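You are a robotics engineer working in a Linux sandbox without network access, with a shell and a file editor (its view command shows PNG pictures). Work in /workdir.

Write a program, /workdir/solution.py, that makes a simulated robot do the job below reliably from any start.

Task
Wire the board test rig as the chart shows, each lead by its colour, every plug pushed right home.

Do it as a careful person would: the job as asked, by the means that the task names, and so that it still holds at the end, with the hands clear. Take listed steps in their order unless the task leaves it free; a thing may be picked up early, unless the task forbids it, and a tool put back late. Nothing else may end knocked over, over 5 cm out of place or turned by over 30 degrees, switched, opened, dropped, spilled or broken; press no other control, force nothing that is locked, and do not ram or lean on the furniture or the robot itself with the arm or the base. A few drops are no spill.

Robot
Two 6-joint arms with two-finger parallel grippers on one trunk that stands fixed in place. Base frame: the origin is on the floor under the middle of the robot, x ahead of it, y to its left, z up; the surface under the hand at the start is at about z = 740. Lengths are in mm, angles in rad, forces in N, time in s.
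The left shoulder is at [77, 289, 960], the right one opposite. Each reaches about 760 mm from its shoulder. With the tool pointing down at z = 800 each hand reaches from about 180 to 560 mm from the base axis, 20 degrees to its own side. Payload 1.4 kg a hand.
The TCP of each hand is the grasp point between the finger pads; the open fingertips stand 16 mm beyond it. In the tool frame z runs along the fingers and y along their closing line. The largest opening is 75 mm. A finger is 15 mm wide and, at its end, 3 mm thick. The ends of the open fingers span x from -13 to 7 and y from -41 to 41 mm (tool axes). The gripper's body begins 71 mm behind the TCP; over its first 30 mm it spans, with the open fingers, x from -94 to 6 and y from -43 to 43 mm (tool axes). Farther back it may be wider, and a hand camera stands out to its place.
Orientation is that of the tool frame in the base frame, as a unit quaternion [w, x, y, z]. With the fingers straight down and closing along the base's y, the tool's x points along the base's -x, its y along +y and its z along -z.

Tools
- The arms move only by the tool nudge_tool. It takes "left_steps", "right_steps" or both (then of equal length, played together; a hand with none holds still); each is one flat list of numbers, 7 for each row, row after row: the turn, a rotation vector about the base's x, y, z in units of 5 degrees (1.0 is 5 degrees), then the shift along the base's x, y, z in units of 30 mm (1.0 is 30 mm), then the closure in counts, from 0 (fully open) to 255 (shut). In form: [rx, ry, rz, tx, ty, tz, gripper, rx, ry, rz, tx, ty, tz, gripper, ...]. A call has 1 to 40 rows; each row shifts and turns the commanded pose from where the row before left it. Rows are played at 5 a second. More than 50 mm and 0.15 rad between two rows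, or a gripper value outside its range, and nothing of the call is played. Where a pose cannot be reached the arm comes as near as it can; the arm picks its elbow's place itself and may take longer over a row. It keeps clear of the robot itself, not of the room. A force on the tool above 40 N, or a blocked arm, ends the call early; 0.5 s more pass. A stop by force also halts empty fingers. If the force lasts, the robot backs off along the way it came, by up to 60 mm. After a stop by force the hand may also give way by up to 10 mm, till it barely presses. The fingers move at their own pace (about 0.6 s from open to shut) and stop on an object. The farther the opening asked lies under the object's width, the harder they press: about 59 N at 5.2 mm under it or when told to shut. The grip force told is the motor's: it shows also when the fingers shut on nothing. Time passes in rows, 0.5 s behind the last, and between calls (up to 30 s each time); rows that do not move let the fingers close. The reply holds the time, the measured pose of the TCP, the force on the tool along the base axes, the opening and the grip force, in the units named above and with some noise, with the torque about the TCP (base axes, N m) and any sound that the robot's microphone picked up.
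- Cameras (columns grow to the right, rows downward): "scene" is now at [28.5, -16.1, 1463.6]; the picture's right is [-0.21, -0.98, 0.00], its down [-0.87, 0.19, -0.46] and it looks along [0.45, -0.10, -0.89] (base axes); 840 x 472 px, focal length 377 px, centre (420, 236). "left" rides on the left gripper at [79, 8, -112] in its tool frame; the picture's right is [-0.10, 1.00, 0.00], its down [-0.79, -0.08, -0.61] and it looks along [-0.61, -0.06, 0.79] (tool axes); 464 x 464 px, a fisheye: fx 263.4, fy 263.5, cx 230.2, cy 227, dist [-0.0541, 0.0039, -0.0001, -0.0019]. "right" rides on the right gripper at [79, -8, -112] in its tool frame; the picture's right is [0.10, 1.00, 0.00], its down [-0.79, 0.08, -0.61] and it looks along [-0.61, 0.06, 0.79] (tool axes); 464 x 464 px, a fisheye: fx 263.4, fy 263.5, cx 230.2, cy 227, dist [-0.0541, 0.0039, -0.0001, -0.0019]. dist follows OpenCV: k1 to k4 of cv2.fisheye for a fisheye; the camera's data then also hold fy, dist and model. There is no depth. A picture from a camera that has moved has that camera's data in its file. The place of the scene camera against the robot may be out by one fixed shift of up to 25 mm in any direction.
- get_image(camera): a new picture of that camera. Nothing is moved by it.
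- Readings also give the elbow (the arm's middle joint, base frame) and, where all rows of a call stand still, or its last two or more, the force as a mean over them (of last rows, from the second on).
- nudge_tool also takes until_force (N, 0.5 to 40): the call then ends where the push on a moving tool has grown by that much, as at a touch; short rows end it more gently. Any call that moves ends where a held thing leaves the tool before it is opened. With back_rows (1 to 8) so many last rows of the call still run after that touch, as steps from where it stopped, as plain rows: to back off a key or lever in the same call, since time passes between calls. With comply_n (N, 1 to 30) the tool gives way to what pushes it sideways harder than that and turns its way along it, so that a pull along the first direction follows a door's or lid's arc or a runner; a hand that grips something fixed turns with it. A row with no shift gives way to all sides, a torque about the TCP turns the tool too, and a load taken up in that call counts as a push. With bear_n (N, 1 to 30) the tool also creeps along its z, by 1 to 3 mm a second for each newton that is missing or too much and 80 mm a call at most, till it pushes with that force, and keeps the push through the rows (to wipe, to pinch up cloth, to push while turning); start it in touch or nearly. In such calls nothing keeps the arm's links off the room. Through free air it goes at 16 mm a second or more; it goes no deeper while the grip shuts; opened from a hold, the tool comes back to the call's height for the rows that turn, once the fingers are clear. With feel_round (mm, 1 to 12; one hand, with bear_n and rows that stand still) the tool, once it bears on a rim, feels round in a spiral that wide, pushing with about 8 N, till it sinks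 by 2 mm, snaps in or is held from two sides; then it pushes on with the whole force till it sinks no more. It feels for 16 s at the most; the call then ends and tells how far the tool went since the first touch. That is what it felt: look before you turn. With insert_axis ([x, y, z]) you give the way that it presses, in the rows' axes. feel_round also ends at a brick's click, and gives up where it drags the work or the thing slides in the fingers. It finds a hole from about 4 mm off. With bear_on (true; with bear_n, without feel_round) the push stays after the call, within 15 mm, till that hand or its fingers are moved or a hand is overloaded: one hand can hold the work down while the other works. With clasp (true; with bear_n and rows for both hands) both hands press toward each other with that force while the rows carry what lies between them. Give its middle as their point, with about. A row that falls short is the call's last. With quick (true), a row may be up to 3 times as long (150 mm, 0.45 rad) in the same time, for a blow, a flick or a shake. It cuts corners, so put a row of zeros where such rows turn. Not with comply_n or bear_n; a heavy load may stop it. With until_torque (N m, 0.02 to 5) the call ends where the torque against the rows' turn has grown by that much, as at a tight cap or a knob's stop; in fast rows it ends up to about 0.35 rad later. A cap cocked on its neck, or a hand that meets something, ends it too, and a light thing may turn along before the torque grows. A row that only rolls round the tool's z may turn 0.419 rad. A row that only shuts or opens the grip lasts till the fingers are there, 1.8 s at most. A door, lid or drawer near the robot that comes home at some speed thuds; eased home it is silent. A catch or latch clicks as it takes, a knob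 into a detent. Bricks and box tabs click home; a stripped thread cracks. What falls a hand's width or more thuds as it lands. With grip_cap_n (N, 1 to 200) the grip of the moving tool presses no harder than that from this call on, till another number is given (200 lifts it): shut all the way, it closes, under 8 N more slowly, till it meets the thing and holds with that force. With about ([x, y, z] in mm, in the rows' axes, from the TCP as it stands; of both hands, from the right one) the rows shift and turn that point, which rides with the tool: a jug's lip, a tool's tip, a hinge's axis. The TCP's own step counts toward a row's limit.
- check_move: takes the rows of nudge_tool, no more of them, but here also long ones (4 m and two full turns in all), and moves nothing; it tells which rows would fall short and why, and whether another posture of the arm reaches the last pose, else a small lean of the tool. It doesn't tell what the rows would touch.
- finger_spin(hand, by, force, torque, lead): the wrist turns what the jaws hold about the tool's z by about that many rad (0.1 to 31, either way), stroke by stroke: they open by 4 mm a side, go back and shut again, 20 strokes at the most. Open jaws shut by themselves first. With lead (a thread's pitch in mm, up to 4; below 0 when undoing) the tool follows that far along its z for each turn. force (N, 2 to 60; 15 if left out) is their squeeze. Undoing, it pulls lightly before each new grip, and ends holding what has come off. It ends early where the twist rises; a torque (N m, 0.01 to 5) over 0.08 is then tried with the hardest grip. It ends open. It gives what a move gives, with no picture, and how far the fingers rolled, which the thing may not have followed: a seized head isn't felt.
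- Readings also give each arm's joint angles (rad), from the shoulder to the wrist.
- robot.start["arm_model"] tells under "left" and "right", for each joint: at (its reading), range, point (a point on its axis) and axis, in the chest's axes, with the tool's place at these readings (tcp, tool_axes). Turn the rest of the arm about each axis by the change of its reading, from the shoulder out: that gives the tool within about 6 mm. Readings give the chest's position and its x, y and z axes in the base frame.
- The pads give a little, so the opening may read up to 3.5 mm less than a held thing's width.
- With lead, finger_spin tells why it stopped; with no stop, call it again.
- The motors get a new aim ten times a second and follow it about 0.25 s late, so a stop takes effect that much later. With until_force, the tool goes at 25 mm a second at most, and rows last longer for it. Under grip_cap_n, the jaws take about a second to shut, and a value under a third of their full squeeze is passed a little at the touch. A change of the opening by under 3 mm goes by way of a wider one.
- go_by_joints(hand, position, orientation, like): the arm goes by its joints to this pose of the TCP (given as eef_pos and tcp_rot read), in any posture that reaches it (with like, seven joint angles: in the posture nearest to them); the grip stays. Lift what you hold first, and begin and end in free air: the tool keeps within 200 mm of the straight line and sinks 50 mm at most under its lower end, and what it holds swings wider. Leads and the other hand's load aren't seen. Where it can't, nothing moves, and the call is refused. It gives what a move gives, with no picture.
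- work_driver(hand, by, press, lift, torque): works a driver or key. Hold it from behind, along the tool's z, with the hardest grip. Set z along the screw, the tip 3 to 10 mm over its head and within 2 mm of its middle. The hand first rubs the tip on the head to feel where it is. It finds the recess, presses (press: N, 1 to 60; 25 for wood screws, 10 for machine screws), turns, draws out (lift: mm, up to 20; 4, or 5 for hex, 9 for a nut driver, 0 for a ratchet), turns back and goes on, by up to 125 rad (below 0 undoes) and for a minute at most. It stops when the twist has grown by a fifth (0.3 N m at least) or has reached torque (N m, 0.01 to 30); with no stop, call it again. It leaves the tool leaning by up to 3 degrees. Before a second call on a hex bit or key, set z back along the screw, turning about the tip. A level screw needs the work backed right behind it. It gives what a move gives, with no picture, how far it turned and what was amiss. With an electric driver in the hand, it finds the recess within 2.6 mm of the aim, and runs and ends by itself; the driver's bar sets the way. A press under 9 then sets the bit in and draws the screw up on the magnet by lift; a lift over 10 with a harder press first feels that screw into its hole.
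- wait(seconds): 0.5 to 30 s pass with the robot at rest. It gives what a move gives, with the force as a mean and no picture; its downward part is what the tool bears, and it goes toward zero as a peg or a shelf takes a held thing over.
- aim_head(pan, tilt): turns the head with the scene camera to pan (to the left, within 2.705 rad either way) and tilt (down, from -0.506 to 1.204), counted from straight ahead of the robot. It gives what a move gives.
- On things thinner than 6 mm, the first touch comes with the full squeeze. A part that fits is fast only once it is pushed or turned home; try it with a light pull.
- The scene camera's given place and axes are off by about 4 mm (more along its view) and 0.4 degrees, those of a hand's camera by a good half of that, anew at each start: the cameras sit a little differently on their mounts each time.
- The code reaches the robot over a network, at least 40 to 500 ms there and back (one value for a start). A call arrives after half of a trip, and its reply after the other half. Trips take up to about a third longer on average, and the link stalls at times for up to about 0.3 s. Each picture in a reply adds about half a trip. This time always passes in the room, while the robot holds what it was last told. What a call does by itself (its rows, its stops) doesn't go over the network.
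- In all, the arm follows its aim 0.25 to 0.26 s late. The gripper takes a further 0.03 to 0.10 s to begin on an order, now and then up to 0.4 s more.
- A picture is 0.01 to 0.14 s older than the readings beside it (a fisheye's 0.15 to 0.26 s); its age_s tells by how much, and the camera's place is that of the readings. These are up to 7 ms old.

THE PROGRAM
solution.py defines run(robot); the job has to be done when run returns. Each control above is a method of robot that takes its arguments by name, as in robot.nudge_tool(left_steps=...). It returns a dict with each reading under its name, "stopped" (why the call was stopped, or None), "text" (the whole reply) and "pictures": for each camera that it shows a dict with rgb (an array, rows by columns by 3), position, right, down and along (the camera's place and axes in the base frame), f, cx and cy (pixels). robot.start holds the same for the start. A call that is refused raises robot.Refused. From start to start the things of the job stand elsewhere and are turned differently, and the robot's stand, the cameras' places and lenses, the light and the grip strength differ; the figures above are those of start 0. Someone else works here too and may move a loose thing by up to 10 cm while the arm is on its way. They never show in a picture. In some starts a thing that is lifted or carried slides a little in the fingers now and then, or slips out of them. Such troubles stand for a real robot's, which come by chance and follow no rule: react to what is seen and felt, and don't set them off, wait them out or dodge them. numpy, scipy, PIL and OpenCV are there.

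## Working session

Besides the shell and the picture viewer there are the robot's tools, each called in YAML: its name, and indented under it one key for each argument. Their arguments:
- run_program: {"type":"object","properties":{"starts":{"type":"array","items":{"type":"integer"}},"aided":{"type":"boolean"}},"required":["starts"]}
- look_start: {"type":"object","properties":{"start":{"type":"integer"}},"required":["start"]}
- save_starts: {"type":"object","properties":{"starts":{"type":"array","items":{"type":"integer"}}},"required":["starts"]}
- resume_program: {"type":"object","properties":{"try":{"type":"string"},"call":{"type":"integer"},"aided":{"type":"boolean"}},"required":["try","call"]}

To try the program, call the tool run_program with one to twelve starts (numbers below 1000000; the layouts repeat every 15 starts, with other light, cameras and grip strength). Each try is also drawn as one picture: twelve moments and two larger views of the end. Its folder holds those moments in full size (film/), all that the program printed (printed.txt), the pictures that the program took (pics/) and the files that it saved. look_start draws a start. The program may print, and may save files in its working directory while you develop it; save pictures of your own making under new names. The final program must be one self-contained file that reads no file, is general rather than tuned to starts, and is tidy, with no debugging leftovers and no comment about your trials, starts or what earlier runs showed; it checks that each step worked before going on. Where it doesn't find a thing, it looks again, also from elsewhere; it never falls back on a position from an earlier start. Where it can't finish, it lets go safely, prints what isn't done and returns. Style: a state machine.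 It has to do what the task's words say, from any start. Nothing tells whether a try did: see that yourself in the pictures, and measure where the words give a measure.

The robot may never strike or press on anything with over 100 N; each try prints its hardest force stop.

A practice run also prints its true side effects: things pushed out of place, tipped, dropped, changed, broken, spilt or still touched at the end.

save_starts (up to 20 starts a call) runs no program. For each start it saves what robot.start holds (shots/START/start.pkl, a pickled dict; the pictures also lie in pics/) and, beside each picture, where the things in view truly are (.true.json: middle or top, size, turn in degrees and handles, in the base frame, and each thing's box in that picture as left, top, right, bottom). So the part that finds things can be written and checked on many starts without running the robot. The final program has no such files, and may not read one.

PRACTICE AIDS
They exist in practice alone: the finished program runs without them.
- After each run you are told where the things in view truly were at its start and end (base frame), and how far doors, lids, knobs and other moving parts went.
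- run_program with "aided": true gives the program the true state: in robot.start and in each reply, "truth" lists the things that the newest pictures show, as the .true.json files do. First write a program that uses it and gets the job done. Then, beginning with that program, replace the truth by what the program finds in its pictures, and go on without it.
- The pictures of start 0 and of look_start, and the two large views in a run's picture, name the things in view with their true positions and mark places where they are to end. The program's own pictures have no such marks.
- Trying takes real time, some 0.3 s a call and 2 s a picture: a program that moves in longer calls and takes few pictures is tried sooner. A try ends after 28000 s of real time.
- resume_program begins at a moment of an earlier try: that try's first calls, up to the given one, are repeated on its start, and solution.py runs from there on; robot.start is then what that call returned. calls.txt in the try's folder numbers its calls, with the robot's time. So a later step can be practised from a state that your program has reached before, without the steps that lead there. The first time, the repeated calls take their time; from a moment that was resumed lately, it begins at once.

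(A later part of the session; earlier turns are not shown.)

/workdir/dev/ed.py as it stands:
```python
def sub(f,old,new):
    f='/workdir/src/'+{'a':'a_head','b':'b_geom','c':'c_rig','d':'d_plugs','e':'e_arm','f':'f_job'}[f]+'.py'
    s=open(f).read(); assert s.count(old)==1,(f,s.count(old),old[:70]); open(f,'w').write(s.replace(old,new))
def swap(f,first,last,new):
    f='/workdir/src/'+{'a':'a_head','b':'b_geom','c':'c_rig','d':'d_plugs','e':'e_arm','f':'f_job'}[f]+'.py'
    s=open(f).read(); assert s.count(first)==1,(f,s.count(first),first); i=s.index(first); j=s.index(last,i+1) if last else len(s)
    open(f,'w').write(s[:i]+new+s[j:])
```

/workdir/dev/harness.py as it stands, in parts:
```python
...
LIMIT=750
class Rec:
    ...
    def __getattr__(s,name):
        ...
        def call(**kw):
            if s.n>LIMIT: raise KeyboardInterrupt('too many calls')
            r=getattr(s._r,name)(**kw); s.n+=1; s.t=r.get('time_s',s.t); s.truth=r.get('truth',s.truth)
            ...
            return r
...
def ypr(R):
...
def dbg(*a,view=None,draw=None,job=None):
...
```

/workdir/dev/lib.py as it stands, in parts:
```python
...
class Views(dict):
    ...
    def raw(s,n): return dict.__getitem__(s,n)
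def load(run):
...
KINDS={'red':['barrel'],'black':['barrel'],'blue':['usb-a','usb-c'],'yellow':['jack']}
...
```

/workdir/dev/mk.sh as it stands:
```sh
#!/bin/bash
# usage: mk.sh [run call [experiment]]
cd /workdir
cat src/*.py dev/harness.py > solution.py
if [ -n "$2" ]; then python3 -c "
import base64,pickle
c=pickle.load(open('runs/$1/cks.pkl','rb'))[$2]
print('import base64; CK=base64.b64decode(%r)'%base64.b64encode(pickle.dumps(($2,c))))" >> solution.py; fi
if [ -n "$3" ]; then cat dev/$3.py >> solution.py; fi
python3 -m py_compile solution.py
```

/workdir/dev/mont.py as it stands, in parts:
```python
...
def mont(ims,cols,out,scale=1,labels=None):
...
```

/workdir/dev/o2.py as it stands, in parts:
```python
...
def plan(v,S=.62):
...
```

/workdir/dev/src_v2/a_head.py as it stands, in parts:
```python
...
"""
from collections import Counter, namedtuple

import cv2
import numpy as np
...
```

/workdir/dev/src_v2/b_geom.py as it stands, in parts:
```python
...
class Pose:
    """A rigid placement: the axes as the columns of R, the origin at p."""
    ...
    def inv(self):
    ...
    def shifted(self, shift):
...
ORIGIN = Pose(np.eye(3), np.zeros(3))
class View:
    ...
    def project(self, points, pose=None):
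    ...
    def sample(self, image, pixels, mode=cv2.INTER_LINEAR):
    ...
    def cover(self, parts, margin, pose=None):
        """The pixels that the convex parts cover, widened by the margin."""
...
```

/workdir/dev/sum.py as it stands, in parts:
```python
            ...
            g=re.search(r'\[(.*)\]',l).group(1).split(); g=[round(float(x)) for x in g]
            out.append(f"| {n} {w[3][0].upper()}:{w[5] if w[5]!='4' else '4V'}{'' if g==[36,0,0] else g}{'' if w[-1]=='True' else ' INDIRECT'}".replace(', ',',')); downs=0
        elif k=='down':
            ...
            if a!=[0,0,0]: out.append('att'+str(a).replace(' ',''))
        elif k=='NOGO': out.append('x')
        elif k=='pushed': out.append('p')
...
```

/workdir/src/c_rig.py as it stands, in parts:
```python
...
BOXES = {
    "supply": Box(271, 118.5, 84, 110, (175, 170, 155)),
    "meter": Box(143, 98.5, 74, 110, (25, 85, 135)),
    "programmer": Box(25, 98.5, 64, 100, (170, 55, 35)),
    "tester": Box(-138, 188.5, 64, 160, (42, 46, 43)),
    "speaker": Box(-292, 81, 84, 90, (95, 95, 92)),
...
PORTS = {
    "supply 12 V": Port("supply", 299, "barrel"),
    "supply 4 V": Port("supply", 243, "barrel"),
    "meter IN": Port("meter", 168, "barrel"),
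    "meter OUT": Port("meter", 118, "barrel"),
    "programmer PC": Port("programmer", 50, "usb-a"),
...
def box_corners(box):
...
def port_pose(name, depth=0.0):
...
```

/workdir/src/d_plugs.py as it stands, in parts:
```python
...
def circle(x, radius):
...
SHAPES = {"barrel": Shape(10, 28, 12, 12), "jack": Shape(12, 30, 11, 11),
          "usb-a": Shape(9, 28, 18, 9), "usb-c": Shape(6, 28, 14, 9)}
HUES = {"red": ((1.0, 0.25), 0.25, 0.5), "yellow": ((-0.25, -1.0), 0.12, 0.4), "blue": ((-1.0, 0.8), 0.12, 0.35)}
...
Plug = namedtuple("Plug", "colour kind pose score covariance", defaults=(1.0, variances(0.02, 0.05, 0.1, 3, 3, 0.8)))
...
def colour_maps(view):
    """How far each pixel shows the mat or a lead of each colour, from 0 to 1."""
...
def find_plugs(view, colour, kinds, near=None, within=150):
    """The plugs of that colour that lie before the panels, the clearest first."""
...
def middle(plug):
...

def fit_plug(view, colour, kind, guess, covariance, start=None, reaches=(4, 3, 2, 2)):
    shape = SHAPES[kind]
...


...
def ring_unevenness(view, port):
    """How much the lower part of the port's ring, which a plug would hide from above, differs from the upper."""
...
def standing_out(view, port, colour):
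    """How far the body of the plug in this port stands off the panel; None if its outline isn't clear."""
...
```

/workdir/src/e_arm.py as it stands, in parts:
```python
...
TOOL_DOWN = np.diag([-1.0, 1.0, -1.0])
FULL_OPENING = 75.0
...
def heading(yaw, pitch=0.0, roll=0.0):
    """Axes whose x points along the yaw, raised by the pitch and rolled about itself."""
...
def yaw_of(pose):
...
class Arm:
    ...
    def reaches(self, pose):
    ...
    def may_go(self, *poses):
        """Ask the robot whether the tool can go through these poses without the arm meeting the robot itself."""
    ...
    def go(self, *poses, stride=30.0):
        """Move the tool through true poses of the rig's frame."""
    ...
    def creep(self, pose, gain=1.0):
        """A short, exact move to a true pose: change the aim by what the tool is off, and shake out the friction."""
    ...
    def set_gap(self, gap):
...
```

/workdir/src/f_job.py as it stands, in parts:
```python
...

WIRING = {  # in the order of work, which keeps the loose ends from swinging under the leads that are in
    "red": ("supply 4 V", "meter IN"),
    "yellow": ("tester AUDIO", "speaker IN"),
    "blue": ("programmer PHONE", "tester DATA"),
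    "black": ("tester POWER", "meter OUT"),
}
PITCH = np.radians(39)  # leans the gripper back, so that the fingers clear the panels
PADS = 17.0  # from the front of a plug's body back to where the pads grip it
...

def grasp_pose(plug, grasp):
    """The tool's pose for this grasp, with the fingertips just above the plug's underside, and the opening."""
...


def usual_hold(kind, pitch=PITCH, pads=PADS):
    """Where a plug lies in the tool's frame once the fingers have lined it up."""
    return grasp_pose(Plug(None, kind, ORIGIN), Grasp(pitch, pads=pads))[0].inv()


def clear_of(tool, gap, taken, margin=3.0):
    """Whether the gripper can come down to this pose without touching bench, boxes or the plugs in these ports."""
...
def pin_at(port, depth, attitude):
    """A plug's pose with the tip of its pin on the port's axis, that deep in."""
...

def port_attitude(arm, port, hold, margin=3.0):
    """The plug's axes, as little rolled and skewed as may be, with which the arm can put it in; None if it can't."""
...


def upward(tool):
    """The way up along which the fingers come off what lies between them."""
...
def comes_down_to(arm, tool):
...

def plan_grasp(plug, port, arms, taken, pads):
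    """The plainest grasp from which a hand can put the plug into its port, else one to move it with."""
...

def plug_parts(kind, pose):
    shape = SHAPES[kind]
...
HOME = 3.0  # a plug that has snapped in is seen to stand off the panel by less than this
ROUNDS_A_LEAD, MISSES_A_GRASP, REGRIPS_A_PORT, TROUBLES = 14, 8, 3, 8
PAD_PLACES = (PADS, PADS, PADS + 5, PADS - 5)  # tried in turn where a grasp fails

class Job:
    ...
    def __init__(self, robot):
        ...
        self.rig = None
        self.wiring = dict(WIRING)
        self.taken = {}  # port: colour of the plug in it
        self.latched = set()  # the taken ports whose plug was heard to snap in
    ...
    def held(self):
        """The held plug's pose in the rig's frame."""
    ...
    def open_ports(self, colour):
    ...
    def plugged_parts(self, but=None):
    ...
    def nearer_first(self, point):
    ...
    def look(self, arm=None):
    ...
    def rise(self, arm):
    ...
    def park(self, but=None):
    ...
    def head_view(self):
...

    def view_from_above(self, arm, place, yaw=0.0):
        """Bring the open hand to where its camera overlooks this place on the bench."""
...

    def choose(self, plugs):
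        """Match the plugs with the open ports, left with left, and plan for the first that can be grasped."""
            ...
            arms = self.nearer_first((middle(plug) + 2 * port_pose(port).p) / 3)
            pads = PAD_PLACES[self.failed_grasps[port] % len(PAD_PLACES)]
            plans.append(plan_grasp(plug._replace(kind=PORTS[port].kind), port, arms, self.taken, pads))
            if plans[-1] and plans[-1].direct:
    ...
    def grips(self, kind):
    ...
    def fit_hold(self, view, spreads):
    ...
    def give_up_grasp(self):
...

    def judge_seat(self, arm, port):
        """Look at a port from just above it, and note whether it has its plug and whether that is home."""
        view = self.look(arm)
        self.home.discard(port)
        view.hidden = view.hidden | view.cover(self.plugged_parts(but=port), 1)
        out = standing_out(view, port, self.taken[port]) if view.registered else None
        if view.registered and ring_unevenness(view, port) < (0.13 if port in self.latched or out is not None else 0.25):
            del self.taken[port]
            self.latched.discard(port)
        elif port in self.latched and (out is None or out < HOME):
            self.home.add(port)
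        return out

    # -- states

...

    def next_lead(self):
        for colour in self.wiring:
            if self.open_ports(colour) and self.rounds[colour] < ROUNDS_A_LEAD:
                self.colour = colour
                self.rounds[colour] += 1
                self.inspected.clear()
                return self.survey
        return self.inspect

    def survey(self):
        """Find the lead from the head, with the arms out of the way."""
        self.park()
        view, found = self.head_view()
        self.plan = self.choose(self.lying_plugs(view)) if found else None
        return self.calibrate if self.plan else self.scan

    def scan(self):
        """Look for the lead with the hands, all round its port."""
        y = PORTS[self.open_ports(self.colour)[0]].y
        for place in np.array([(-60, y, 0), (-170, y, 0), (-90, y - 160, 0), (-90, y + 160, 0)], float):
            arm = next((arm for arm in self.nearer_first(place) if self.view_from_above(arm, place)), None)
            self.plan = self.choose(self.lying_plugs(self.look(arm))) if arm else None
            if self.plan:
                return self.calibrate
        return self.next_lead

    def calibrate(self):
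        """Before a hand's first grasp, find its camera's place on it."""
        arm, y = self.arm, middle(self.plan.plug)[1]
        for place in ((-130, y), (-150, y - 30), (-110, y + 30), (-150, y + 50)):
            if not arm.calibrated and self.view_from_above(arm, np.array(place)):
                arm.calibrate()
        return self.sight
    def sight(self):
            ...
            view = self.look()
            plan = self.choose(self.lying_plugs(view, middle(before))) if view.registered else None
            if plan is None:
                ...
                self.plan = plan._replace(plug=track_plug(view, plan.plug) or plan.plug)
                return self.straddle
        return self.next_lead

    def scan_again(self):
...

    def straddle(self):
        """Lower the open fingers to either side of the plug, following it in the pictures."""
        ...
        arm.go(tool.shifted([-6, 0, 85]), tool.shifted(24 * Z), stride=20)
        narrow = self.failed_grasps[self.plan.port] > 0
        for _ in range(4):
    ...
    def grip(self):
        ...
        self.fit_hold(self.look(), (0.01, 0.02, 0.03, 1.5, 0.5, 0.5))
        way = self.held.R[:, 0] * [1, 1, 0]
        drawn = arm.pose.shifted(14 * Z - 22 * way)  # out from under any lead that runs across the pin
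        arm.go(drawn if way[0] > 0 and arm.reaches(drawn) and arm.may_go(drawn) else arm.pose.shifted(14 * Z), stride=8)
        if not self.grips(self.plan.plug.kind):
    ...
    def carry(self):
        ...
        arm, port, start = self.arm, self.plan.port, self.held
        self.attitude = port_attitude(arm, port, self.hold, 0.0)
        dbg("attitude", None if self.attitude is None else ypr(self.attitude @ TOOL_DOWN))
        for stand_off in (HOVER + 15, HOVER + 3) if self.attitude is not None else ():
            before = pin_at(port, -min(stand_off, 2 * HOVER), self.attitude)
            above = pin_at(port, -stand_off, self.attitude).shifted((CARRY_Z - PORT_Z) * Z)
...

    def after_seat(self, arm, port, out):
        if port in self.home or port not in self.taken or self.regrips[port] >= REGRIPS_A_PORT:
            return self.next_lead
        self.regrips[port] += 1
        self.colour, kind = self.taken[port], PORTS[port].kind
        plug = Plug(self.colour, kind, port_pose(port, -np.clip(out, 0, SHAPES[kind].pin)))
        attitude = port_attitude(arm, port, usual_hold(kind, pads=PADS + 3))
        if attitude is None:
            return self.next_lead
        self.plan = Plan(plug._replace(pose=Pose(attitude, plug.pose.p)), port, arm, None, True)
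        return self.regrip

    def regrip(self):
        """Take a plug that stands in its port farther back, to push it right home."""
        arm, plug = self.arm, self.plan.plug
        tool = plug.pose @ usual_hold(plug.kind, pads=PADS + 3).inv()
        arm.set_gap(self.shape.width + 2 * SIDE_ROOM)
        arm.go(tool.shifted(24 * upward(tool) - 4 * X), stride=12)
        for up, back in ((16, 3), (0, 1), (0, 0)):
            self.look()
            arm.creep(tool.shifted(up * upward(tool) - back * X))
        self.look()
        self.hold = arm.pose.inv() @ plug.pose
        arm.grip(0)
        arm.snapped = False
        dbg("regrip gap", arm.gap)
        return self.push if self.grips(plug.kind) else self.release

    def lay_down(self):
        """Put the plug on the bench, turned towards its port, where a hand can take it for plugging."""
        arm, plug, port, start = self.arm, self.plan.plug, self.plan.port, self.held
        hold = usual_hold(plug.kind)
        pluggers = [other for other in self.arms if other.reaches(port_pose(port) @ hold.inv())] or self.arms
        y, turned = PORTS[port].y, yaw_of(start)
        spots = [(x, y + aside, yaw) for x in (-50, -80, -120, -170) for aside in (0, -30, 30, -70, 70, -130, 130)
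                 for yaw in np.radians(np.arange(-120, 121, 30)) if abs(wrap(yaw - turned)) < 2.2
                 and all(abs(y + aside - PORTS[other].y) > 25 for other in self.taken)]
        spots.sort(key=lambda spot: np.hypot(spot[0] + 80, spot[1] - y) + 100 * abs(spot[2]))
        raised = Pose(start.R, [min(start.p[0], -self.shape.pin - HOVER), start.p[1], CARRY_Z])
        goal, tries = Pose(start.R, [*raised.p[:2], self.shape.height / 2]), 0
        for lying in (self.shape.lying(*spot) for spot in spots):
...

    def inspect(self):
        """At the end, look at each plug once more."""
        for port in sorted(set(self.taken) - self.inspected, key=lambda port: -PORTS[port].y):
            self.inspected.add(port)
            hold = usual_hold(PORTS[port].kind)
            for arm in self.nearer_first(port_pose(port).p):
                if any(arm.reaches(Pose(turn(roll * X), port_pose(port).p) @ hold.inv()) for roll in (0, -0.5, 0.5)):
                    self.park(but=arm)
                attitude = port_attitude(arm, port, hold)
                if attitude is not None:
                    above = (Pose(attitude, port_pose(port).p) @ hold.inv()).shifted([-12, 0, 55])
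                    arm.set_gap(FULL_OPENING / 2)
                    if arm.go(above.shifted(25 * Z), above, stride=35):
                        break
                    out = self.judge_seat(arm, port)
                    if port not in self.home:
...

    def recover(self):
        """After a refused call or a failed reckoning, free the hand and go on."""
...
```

View /workdir/v/a.png

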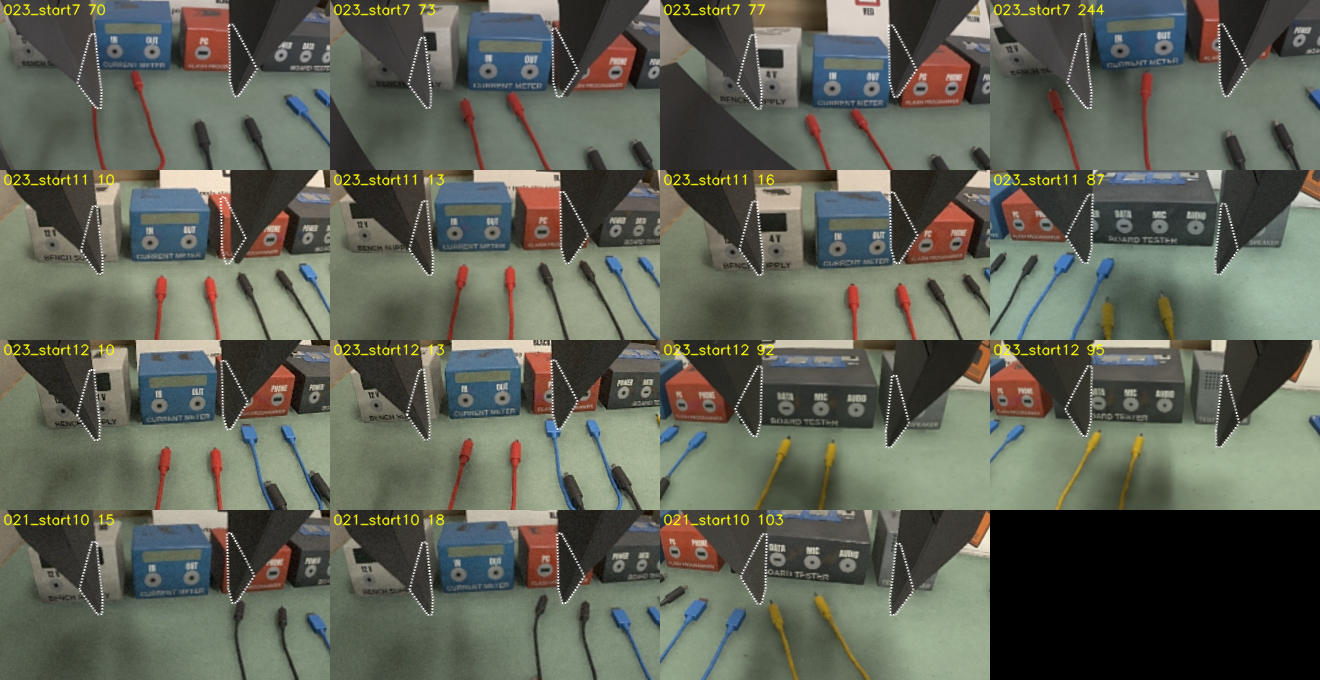

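```bash
cd /workdir/dev; cp -r ../src src_v3; python3 - <<'E'
from ed import *
swap('f','WIRING = {','def grasp_pose','''WIRING = {  # as the chart shows
    "red": ("supply 4 V", "meter IN"),
    "yellow": ("tester AUDIO", "speaker IN"),
    "blue": ("programmer PHONE", "tester DATA"),
    "black": ("tester POWER", "meter OUT"),
}
SIDE_ROOM = 8.0  # between each open finger and the plug
HOVER = 7.0  # between the pin and the panel while it is aimed
PARKS = {"left": [(200, 400, 1000), (220, 350, 1000), (240, 300, 1000)], "right": [(200, -400, 1000)]}

# The pitch leans the gripper back, so that the fingers clear the panels; the pads grip that far behind the front of
# the plug's body.  The twist and the roll are those of the hand against the lying plug.
Grasp = namedtuple("Grasp", "pitch pads twist roll", defaults=(0.0, 0.0))
Plan = namedtuple("Plan", "plug port arm grasp direct")
PLUGGING_GRASPS = [Grasp(np.radians(pitch), pads) for pitch, pads in ((39, 17), (44, 17), (34, 21), (30, 24), (27, 26))]
MOVING_GRASPS = [Grasp(np.radians(pitch), 17) for pitch in (39, 22, 5)]
USUAL_GRASP = PLUGGING_GRASPS[0]
ATTITUDES = [heading(np.radians(skew), 0, np.radians(roll)) for roll, skew in
             ((0, 0), (15, 0), (-15, 0), (27, 0), (-27, 0), (36, 0), (-36, 0), (0, 4), (0, -4), (36, 4), (-36, -4))]


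def variants(grasps, most_roll):
    """The grasps with twists and rolls, the plainest first."""
    turned = [grasp._replace(twist=np.radians(twist), roll=np.radians(roll)) for grasp in grasps
              for twist in (0, -12, 12, -24, 24, -36, 36) for roll in range(-most_roll, most_roll + 1, 12)]
    return sorted(turned, key=lambda grasp: abs(grasp.pitch - USUAL_GRASP.pitch) + abs(grasp.twist) + 2 * abs(grasp.roll))


''')
sub('f','''def usual_hold(kind, pitch=PITCH, pads=PADS):
    """Where a plug lies in the tool's frame once the fingers have lined it up."""
    return grasp_pose(Plug(None, kind, ORIGIN), Grasp(pitch, pads=pads))[0].inv()
''','''def hold_of(kind, grasp=USUAL_GRASP):
    """Where a plug lies in the tool's frame once the fingers have lined it up."""
    return grasp_pose(Plug(None, kind, ORIGIN), Grasp(grasp.pitch, grasp.pads))[0].inv()
''')
swap('f','def port_attitude','def upward','''def seat_for(arm, port, hold, spare, drawn=None):
    """The plug's pose in the port, as little rolled and skewed as may be, at which the arm can push it home from
    being drawn back that far.  A spare of 1 leaves room all round, one of 0 none.  None if there is no such pose."""
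    shape = SHAPES[PORTS[port].kind]
    drawn = shape.pin + HOVER if drawn is None else drawn
    for attitude in ATTITUDES:
        seat, upright = pin_at(port, shape.pin, attitude), attitude[2, 2] > 0.999
        tool = seat @ hold.inv()
        if ((upright or shape.round) and (upright and not spare or clear_of(tool, shape.width, (), 3 * spare))
                and arm.reaches(tool)
                and arm.may_go(tool.shifted([20, 0, 80]), tool, tool.shifted(-(drawn + 2 + 10 * spare) * X))):
            return seat
    return None


''')
swap('f','def plan_grasp','def plug_parts','''def plan_grasp(plug, port, arms, taken, shift):
    """The plainest grasp from which a hand can put the plug into its port, else one to move it with.
    The shift takes the pads back along the plug."""
    refusals = Counter()

    @cache
    def plugs_in(arm, pitch, pads, spare):
        return seat_for(arm, port, hold_of(plug.kind, Grasp(pitch, pads)), spare) is not None

    forward = variants(MOVING_GRASPS, 24)
    backward = [grasp._replace(twist=grasp.twist + np.pi) for grasp in forward]
    plugging = variants(PLUGGING_GRASPS, 12)
    for grasps, spare in ((plugging, 1), (plugging, 0), (forward + backward, None)):
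        for grasp in grasps:
            grasp = grasp._replace(pads=min(grasp.pads + shift, 26))
            tool, gap = grasp_pose(plug, grasp)
            faces_panels = np.cos(yaw_of(plug.pose) + grasp.twist) > 0.35
            for arm in arms if faces_panels and clear_of(tool, gap, taken) else ():
                if (refusals[arm, spare] < 10 and comes_down_to(arm, tool)
                        and (spare is None or plugs_in(arm, grasp.pitch, grasp.pads, spare))):
                    if arm.may_go(tool.shifted([-6, 0, 85]), tool, tool.shifted(-8 * X)):
                        return Plan(plug, port, arm, grasp, spare is not None)
                    refusals[arm, spare] += 1
    return None


def cable_path(ports):
    """Points on the bench over which a lead runs when it is in these two ports."""
    first, second = (PORTS[port].y for port in ports)
    angles = np.linspace(0, np.pi, 300)
    depth = 195 - 0.24 * abs(first - second)
    return np.stack([-depth * np.sin(angles) ** 0.5, (first + second + (first - second) * np.cos(angles)) / 2, 0 * angles], 1)


def way_in(plug, paths):
    """For a plug under one of these cables, the sideways offset at which shut fingers get past it; else None."""
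    for path in paths:
        along, aside, _ = plug.pose.inv()(path).T
        over = (along > -30) & (along < 6) & (np.abs(aside) < SHAPES[plug.kind].width / 2 + SIDE_ROOM + 6) & (path[:, 0] > -130)
        if over.any():
            cable = aside[over].mean()
            outward = np.sign(cable - aside.mean())
            return (cable + 14 * (outward if cable * outward < 8 else -outward)) * plug.pose.R[:, 1]
    return None


''')
sub('a','from collections import Counter, namedtuple\n','from collections import Counter, namedtuple\nfrom functools import cache\n')
sub('f','ROUNDS_A_LEAD, MISSES_A_GRASP, REGRIPS_A_PORT, TROUBLES = 14, 8, 3, 8\nPAD_PLACES = (PADS, PADS, PADS + 5, PADS - 5)','AMPLE_ROOM = 30.0  # between a plug and another lead\'s cable\nROUNDS_A_LEAD, MISSES_A_GRASP, REGRIPS_A_PORT, TROUBLES = 14, 8, 4, 8\nPAD_SHIFTS = (0, 0, 5, -4)')
sub('f','''            pads = PAD_PLACES[self.failed_grasps[port] % len(PAD_PLACES)]
            plans.append(plan_grasp(plug._replace(kind=PORTS[port].kind), port, arms, self.taken, pads))''','''            shift = PAD_SHIFTS[self.failed_grasps[port] % len(PAD_SHIFTS)]
            plans.append(plan_grasp(plug._replace(kind=PORTS[port].kind), port, arms, self.taken, shift))''')
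swap('f','    def view_from_above','    def choose','''    def visit(self, arm, poses):
        """Bring the open hand to the first of these poses that it can reach, with the other one out of the way."""
        for pose in filter(arm.reaches, poses):
            self.park(but=arm)
            self.rise(arm)
            arm.set_gap(FULL_OPENING)
            if arm.may_go(pose):
                return not arm.go(pose, stride=40)
        return False

    def view_from_above(self, arm, place, yaw=0.0):
        """Bring the hand to where its camera overlooks this place on the bench."""
        return self.visit(arm, [Pose(heading(turned, np.radians(pitch)) @ TOOL_DOWN, [*place[:2], 120] - back * heading(turned)[:, 0])
                                for turned in (np.clip(yaw, -0.6, 0.6), 0, -0.6, 0.6)
                                for back, pitch in ((45, 22), (20, 30), (70, 30), (110, 36), (10, 10), (-15, 15))])

    def lying_plugs(self, view, colour, near=None):
        view.hidden = view.hidden | view.cover(self.plugged_parts(), 2)
        ports = self.open_ports(colour)
        kinds = sorted({PORTS[port].kind for port in ports})
        plugs = find_plugs(view, colour, kinds, near, 180)[:len(ports)]
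        dbg("plugs", colour, *[f"[{p.kind} {p.pose.p[:2].round()} {np.degrees(yaw_of(p.pose)):.0f} {p.score:.2f}]" for p in plugs], view=view, draw=[((SHAPES[p.kind].body,), p.pose) for p in plugs])
        return plugs

    def leads_to_do(self):
        """The leads with an open port that are still worth a try; one that is begun comes alone."""
        colours = [colour for colour in WIRING if self.open_ports(colour) and self.rounds[colour] < ROUNDS_A_LEAD]
        return [colour for colour in colours if len(self.open_ports(colour)) == 1 and self.rounds[colour] < 6][:1] or colours

    def hanging_cables(self):
        return [cable_path(ports) for colour, ports in WIRING.items() if not self.open_ports(colour)]

''')
swap('f','    def next_lead','    def scan(self)','''    def next_lead(self):
        if not self.leads_to_do():
            return self.inspect
        self.inspected.clear()
        return self.survey

    def survey(self):
        """Find the leads from the head, with the arms out of the way, and pick the one that is least in a tangle."""
        self.park()
        view, found = self.head_view()
        plugs = {colour: self.lying_plugs(view, colour) if found else [] for colour in self.leads_to_do()}

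        def room(colour):
            """From its plugs to the other leads, and from their plugs to where it will hang."""
            path = cable_path(WIRING[colour])
            others = [plug for other in plugs if other != colour for plug in plugs[other]]
            rooms = ([room_beside(view, plug) for plug in plugs[colour]]
                     + [np.linalg.norm(path - middle(plug), axis=1).min() for plug in others])
            dbg("room", colour, np.array(rooms).round())
            return min(rooms + [AMPLE_ROOM]) - 5 * self.rounds[colour]

        self.colour = max(plugs, key=room)
        self.rounds[self.colour] += 1
        self.plan = self.choose(plugs[self.colour])
        return self.calibrate if self.plan else self.scan

''')
sub('f','self.choose(self.lying_plugs(self.look(arm)))','self.choose(self.lying_plugs(self.look(arm), self.colour))')
sub('f','self.lying_plugs(view, middle(before))','self.lying_plugs(view, self.colour, middle(before))')
sub('f','''        for place in ((-130, y), (-150, y - 30), (-110, y + 30), (-150, y + 50)):
            if not arm.calibrated and self.view_from_above(arm, np.array(place)):
''','''        for x, aside in ((-130, 0), (-150, -40), (-120, 40), (-160, -90), (-160, 90)):
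            poses = [Pose(heading(yaw) @ TOOL_DOWN, [x, y + aside, 85]) for yaw in (0, -0.6, 0.6)]
            if not arm.calibrated and self.visit(arm, poses):
''')
sub('f','''                return self.straddle
        return self.next_lead
''','''                return self.approach
        return self.next_lead
''')
swap('f','    def straddle','        narrow = self.failed','''    def approach(self):
        """Come down over the plug.  Where a cable hangs over it, pass that with shut fingers and push it aside."""
        arm = self.arm
        dbg("plan", arm.hand, self.plan.port, np.degrees([self.plan.grasp.pitch, *self.plan.grasp[2:]]), self.plan.grasp.pads, self.plan.direct)
        tool, gap = grasp_pose(self.plan.plug, self.plan.grasp)
        aside = way_in(self.plan.plug, self.hanging_cables())
        if aside is None:
            arm.set_gap(gap)
            arm.go(tool.shifted([-6, 0, 85]), tool.shifted(24 * Z), stride=20)
            return self.straddle
        dbg("part", aside)
        low = tool.shifted((self.shape.height + 1.5) * Z)
        arm.set_gap(1.0)
        arm.go(low.shifted(aside + [-6, 0, 70]), low.shifted(aside + 26 * Z), stride=20)
        for height in (10, 0):
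            self.look()
            arm.creep(low.shifted(aside + height * Z))
        self.look()
        arm.set_gap(gap)
        arm.creep(low)
        return self.straddle

    def straddle(self):
        """Lower the open fingers to either side of the plug, following it in the pictures."""
        arm, plug, grasp = self.arm, self.plan.plug, self.plan.grasp
        gap = grasp_pose(plug, grasp)[1]
''')
sub('f','''        way = self.held.R[:, 0] * [1, 1, 0]
        drawn = arm.pose.shifted(14 * Z - 22 * way)  # out from under any lead that runs across the pin
''','''        way, aside = self.held.R[:, 0] * [1, 1, 0], way_in(plug, self.hanging_cables())
        drawn = arm.pose.shifted(14 * Z - 22 * way + (0 if aside is None else aside))  # out from under any cable
''')
sub('f','''        self.attitude = port_attitude(arm, port, self.hold, 0.0)
        dbg("attitude", None if self.attitude is None else ypr(self.attitude @ TOOL_DOWN))
        for stand_off in (HOVER + 15, HOVER + 3) if self.attitude is not None else ():
''','''        seat = seat_for(arm, port, self.hold, 1) or seat_for(arm, port, self.hold, 0)
        self.attitude = seat and seat.R
        dbg("attitude", None if self.attitude is None else ypr(self.attitude @ TOOL_DOWN))
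        for stand_off in (HOVER + 15, HOVER + 3) if seat else ():
''')
swap('f','    def judge_seat','    # -- states','''    def judge_seat(self, arm, port):
        """Look at a port from just above it, and note whether its plug is home.  Gives how far that stands out."""
        view = self.look(arm)
        view.hidden = view.hidden | view.cover(self.plugged_parts(but=port), 1)
        out = standing_out(view, port, self.taken[port]) if view.registered else None
        seems_empty = view.registered and out is None and ring_unevenness(view, port) < 0.13
        self.home.discard(port)
        if port in self.latched and not seems_empty and (out is None or out < HOME):
            self.home.add(port)
        return out

''')
swap('f','    def after_seat','    def lay_down','''    def after_seat(self, arm, port, out):
        """Plan to grip the plug once more, unless it is home."""
        if port in self.home or self.regrips[port] >= REGRIPS_A_PORT:
            return self.next_lead
        self.regrips[port] += 1
        self.colour, kind = self.taken[port], PORTS[port].kind
        out = np.clip(out, 0, SHAPES[kind].pin)
        for spare in (1, 0):
            for grasp in PLUGGING_GRASPS:
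                grasp = grasp._replace(pads=min(grasp.pads + 3, 26))
                seat = seat_for(arm, port, hold_of(kind, grasp), spare, out + 2)
                if seat:
                    self.plan = Plan(Plug(self.colour, kind, seat.shifted(-out * X)), port, arm, grasp, True)
                    return self.regrip
        return self.next_lead

    def regrip(self):
        """Grip a plug that stands in its port, to push it right home or, if that was of no use, to put it in anew."""
        arm, plug, port = self.arm, self.plan.plug, self.plan.port
        tool = plug.pose @ hold_of(plug.kind, self.plan.grasp).inv()
        arm.set_gap(self.shape.width + 2 * SIDE_ROOM)
        arm.go(tool.shifted(24 * upward(tool) - 4 * X), stride=12)
        for up, back in ((16, 3), (0, 1), (0, 0)):
            self.look()
            arm.creep(tool.shifted(up * upward(tool) - back * X))
        self.look()
        self.hold = arm.pose.inv() @ plug.pose
        arm.snapped = False
        arm.grip(0)
        dbg("regrip gap", arm.gap)
        if arm.gap < 3:
            del self.taken[port]
            self.latched.discard(port)
            return self.give_up_grasp()
        if not self.grips(plug.kind):
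            return self.release
        self.fit_hold(self.look(), (0.01, 0.05, 0.02, 2.0, 0.5, 1.0))
        if port in self.latched or arm.snapped or self.regrips[port] != 2:
            return self.push
        del self.taken[port]
        self.misses, self.drift = [], np.zeros(2)
        arm.go(arm.pose.shifted(-(self.shape.pin + 20) * X), stride=6)
        return self.carry

''')
sub('f','''        hold = usual_hold(plug.kind)
        pluggers''','''        hold = hold_of(plug.kind)
        pluggers''')
swap('f','    def inspect','    def recover','''    def inspect(self):
        """At the end, look at each plug once more."""
        for port in sorted(set(self.taken) - self.inspected, key=lambda port: -PORTS[port].y):
            self.inspected.add(port)
            kind, seat = PORTS[port].kind, port_pose(port)
            poses = [(seat @ hold_of(kind, grasp).inv()).shifted([-12, 0, 55]) for grasp in PLUGGING_GRASPS]
            for arm in self.nearer_first(seat.p):
                if self.visit(arm, poses):
                    out = self.judge_seat(arm, port)
                    if port not in self.home:
                        return self.after_seat(arm, port, out or 0.0)
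                    break
        return self.finish

''')
s=open('../src/f_job.py').read().replace('        self.wiring = dict(WIRING)\n','').replace('self.wiring','WIRING'); open('../src/f_job.py','w').write(s)
sub('d','def fit_plug','''def room_beside(view, plug):
    """How far from the plug's axis the nearest lead of another bright colour lies, where the fingers would go."""
    maps = colour_maps(view)
    others = np.maximum.reduce([maps[colour] for colour in HUES if colour != plug.colour])
    others *= ~view.cover([box_corners(box) for box in BOXES.values()], 2)
    along, aside = np.mgrid[-28:-5:2.0, -40:41:1.0]
    shown = view.sample(others, view.project(plug.pose(np.stack([along, aside, 0 * along - 2], -1))))
    return np.abs(aside[shown > 0.5]).min(initial=np.inf)


def fit_plug''')
s=open('harness.py').read().replace("if s.n>LIMIT:","if sum(c[1]!='check_move' for c in s.calls)>LIMIT or s.n>3*LIMIT:"); open('harness.py','w').write(s)
s=open('sum.py').read().replace('[36,0,0]','[39,0,0]').replace("        elif k=='NOGO'","        elif k=='part': out.append('PART')\n        elif k=='NOGO'"); open('sum.py','w').write(s)
E
grep -n "usual_hold\|PADS\|PITCH\|port_attitude" ../src/*.py; cat > o4.py <<'E'
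from lib import *
from o2 import plan
import os
for s in range(15):
    for d in sorted(glob.glob(f'/workdir/runs/*_start{s}'),reverse=True):
        if not os.path.exists(d+'/log.pkl'): continue
        V,L=load(d.split('/')[-1])
        ns=[n for n in V if V.raw(n)['lens'][2] is None and 'plugs' in V.raw(n)['tag']]
        if ns and ns[0]<12: break
    v=V[ns[0]]; t=time.time()
    P={c:find_plugs(v,c,KINDS[c],None)[:2] for c in WIRING}; out=[]; t=time.time()-t
    for c in WIRING:
        path=cable_path(WIRING[c])
        a=min([room_beside(v,p) for p in P[c]]+[99]); b=min([np.linalg.norm(path-middle(p),axis=1).min() for o in P if o!=c for p in P[o]]+[99])
        out.append(f'{c}({len(P[c])}) {a:2.0f} {b:2.0f}')
    print(s,' | '.join(out),round(t,1))
ims=[]
for r in ('023_start12','023_start13','023_start14'):
    V,L=load(r); ns=[n for n in V if V.raw(n)['lens'][2] is None and 'plugs' in V.raw(n)['tag']]
    for n in ns[-2:]:
        v=V[n]; im=plan(v)
        for c in WIRING:
            for p in cable_path(WIRING[c])[::6]: cv2.circle(im,(int((330-p[1])*.62),int((20-p[0])*.62)),1,(255,255,255),-1)
        ims.append(im)
mont(ims,3,'/workdir/v/a.png',1)
E
python3 o4.py
```

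```text
0 red(2) 99 99 | yellow(2) 99 99 | blue(2) 99 29 | black(2)  6  7 0.9
1 red(2) 99 98 | yellow(2) 99 99 | blue(2) 99 22 | black(2) 99 10 0.9
2 red(2) 99 99 | yellow(2) 99 74 | blue(2) 99 17 | black(2) 38  9 0.9
3 red(2) 99 91 | yellow(2) 99 62 | blue(2) 99 38 | black(2) 99 29 1.1
4 red(2) 99 78 | yellow(2) 99 99 | blue(2) 99 10 | black(2) 99  7 0.8
5 red(2) 99 88 | yellow(2) 99 99 | blue(2) 99 32 | black(2) 99  7 0.9
6 red(2) 99 99 | yellow(2) 99 99 | blue(2) 99 11 | black(2)  5 15 1.0
7 red(2) 99 99 | yellow(2) 99 89 | blue(2) 99 20 | black(2) 99  5 0.9
8 red(2) 99 99 | yellow(2) 99 99 | blue(2) 99  9 | black(2) 11 21 0.9
9 red(2) 99 98 | yellow(2) 99 99 | blue(2) 99 35 | black(2)  4 17 1.0
10 red(2) 99 99 | yellow(2) 32 99 | blue(2) 99 14 | black(2) 36 25 0.8
11 red(2) 99 99 | yellow(2) 99 99 | blue(2) 99  7 | black(2) 36 16 0.5
12 red(2) 99 99 | yellow(2) 99 99 | blue(2) 99  8 | black(2)  5  6 0.9
13 red(2) 99 99 | yellow(2) 99 99 | blue(2) 99 19 | black(2) 99 25 1.0
14 red(2) 99 99 | yellow(2) 11 28 | blue(2) 99 23 | black(2) 99 41 1.2
```

View /workdir/v/a.png

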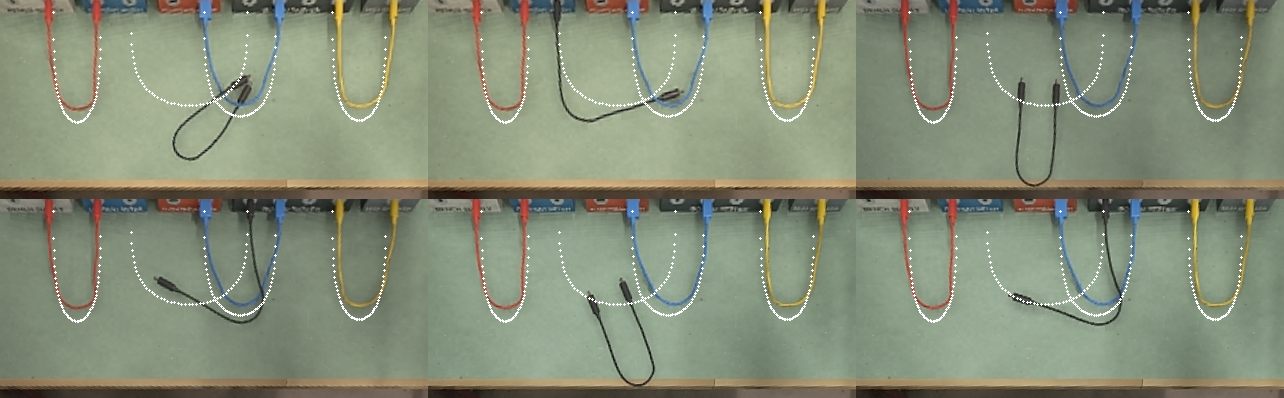

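```bash
cd /workdir/dev; python3 - <<'E'
from ed import *
swap('f','def cable_path','def way_in','''def hanging_part(ports):
    """Points on the bench over which a lead hangs in the air when it is in these two ports."""
    first, second = (PORTS[port].y for port in ports)
    angles = np.linspace(0, np.pi, 400)
    x = -np.sqrt((180 ** 2 - (0.55 * (first - second)) ** 2) * np.abs(np.sin(angles)))
    return np.stack([x, (first + second + (first - second) * np.cos(angles)) / 2, 0 * x], 1)[x > -135]


''')
sub('f',' & (path[:, 0] > -130)','')
s=open('../src/f_job.py').read().replace('cable_path','hanging_part'); open('../src/f_job.py','w').write(s)
sub('f','AMPLE_ROOM = 30.0','AMPLE_ROOM = 12.0')
sub('f','return min(rooms + [AMPLE_ROOM]) - 5 * self.rounds[colour]','return min(rooms + [AMPLE_ROOM]) - 2 * list(WIRING).index(colour) - 3 * self.rounds[colour]')
sub('f','WIRING = {  # as the chart shows','WIRING = {  # as the chart shows, in the usual order of work')
E
grep "state next_lead" ../runs/023_start11/dbg.txt | sed -n 7,8p; cd ..; dev/mk.sh 023_start11 238
```

```text
 238   276 state next_lead
 279   328 state next_lead
```

resume_program:
  try: "023_start11"
  call: 238

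```text
start 11: the program ran to its end; ended at 433 s after 131 calls; force stops 0; side effects: none; picture: runs/025_start11/film.png
truly, at the start (base frame, mm): red lead middle [360.0, 196.0, 743.0]; red plug middle [452.0, 214.0, 746.0], turned -96.0 degrees; red plug middle [446.0, 159.0, 746.0], turned -96.0 degrees; black lead middle [361.0, 86.0, 743.0]; black plug middle [450.0, 115.0, 746.0], turned -89.0 degrees; black plug middle [451.0, 59.0, 746.0], turned -89.0 degrees; blue lead middle [370.0, -8.0, 742.0]; blue plug middle [462.0, 12.0, 744.0], turned -95.0 degrees; blue plug middle [455.0, -44.0, 744.0], turned -95.0 degrees; yellow lead middle [301.0, -110.0, 743.0]; yellow plug middle [383.0, -63.0, 745.0], turned -77.0 degrees; yellow plug middle [396.0, -117.0, 745.0], turned -77.0 degrees
truly, at the end (base frame, mm): red lead middle [413.0, 263.0, 759.0]; red plug middle [501.0, 300.0, 770.0], turned -90.0 degrees; red plug middle [501.0, 225.0, 771.0], turned -91.0 degrees; black lead middle [426.0, 81.0, 761.0]; black plug middle [501.0, 175.0, 770.0], turned -90.0 degrees; black plug middle [501.0, -12.0, 770.0], turned -90.0 degrees; blue lead middle [415.0, -12.0, 754.0]; blue plug middle [499.0, 54.0, 768.0], turned -80.0 degrees; blue plug middle [499.0, -58.0, 770.0], turned -91.0 degrees; yellow lead middle [414.0, -194.0, 757.0]; yellow plug middle [503.0, -151.0, 770.0], turned -89.0 degrees; yellow plug middle [503.0, -235.0, 770.0], turned -90.0 degrees; orange back cover middle [416.0, -450.0, 768.0], turned -90.0 degrees; burnt port board middle [365.0, -590.0, 756.0], turned -90.0 degrees; rugged phone middle [435.0, -450.0, 759.0], turned -90.0 degrees; board rest middle [365.0, -590.0, 746.0], turned -90.0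 degrees
All leads are plugged in and home.
```

```bash
cd /workdir; python3 dev/sum.py 025; awk '$1<=300' runs/025_start11/dbg.txt | grep -v "NOGO\| state " | cut -c1-150; cd dev; python3 sheet.py 025_start11 f 248-272 | tail -1; cd ..; dev/mk.sh
```

```text
025:11 | 248 L:POWER PART d slid@264 p m slid@285 * | 310 L:OUT * || 369 calls 433s 
 241   281 plugs black [barrel [-49.  58.] 0 0.72] [barrel [-63.   4.] 4 0.43]
 241   281 room black [inf  1.]
 246   285 plugs black [barrel [-47.  58.] 0 0.81] [barrel [-48.   3.] 2 0.73]
 248   285 track [-48.26   2.37   5.95] [1.31 1.06 0.01] share 0.81
 248   285 plan left tester POWER [39.  0.  0.] 17 True
 248   285 part [-0.26 11.32  0.  ]
 256   297 track [-47.92   1.92   6.01] [ 0.88  3.63 -0.  ] share 0.73
 260   303 track [-47.77   2.19   5.89] [1.14 3.29 0.  ] share 0.59
 260   303 down 3.07 -2.01 4.49 False
 262   306 track [-47.53   2.14   5.86] [0.99 3.15 0.01] share 0.70
 262   306 down 1.38 -3.32 1.47 False
 263   307 gap 10.20
 264   307 hold [-0.    0.65  0.3   1.26 -0.2   0.37] 0.61 wide [-5.24  0.24  4.17] 0.87
 267   309 hold [-0.    0.49 -0.1   0.08  0.1   0.04] 0.56 wide [ 3.64  0.26 -1.17] 0.78
 268   309 attitude [ 0. -0.  0.]
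 271   313 hold [-0.    0.13 -0.06  0.06  0.1   0.1 ] 0.94 wide [ 0.17  0.87 -0.07] 0.84
 279   325 off [ 0.2  -0.77 -0.11] 0.70
 281   330 tip [ 3.79 -2.42  3.46] aim [0. 0.]
 283   333 hold [-0.   -0.1   0.06 -0.46  0.04 -0.51] 0.68 wide [ 1.55 -0.17 -1.06] 0.83
 283   333 pushed 13.00 [ 3.65 -2.79  2.24] False
 285   336 hold [-0.   -0.62 -0.3  -0.1   0.11 -0.32] 0.59 wide [-9.67  0.16  3.24] 0.89
 293   348 off [-1.04  0.29 -0.01] 0.70
 295   353 tip [ 6.89  0.23 -1.02] aim [0. 0.]
 296   356 TEXT ['heard: snap']
 300   361 seat tester POWER [ 1.71 -0.04  0.  ] share 0.65
```

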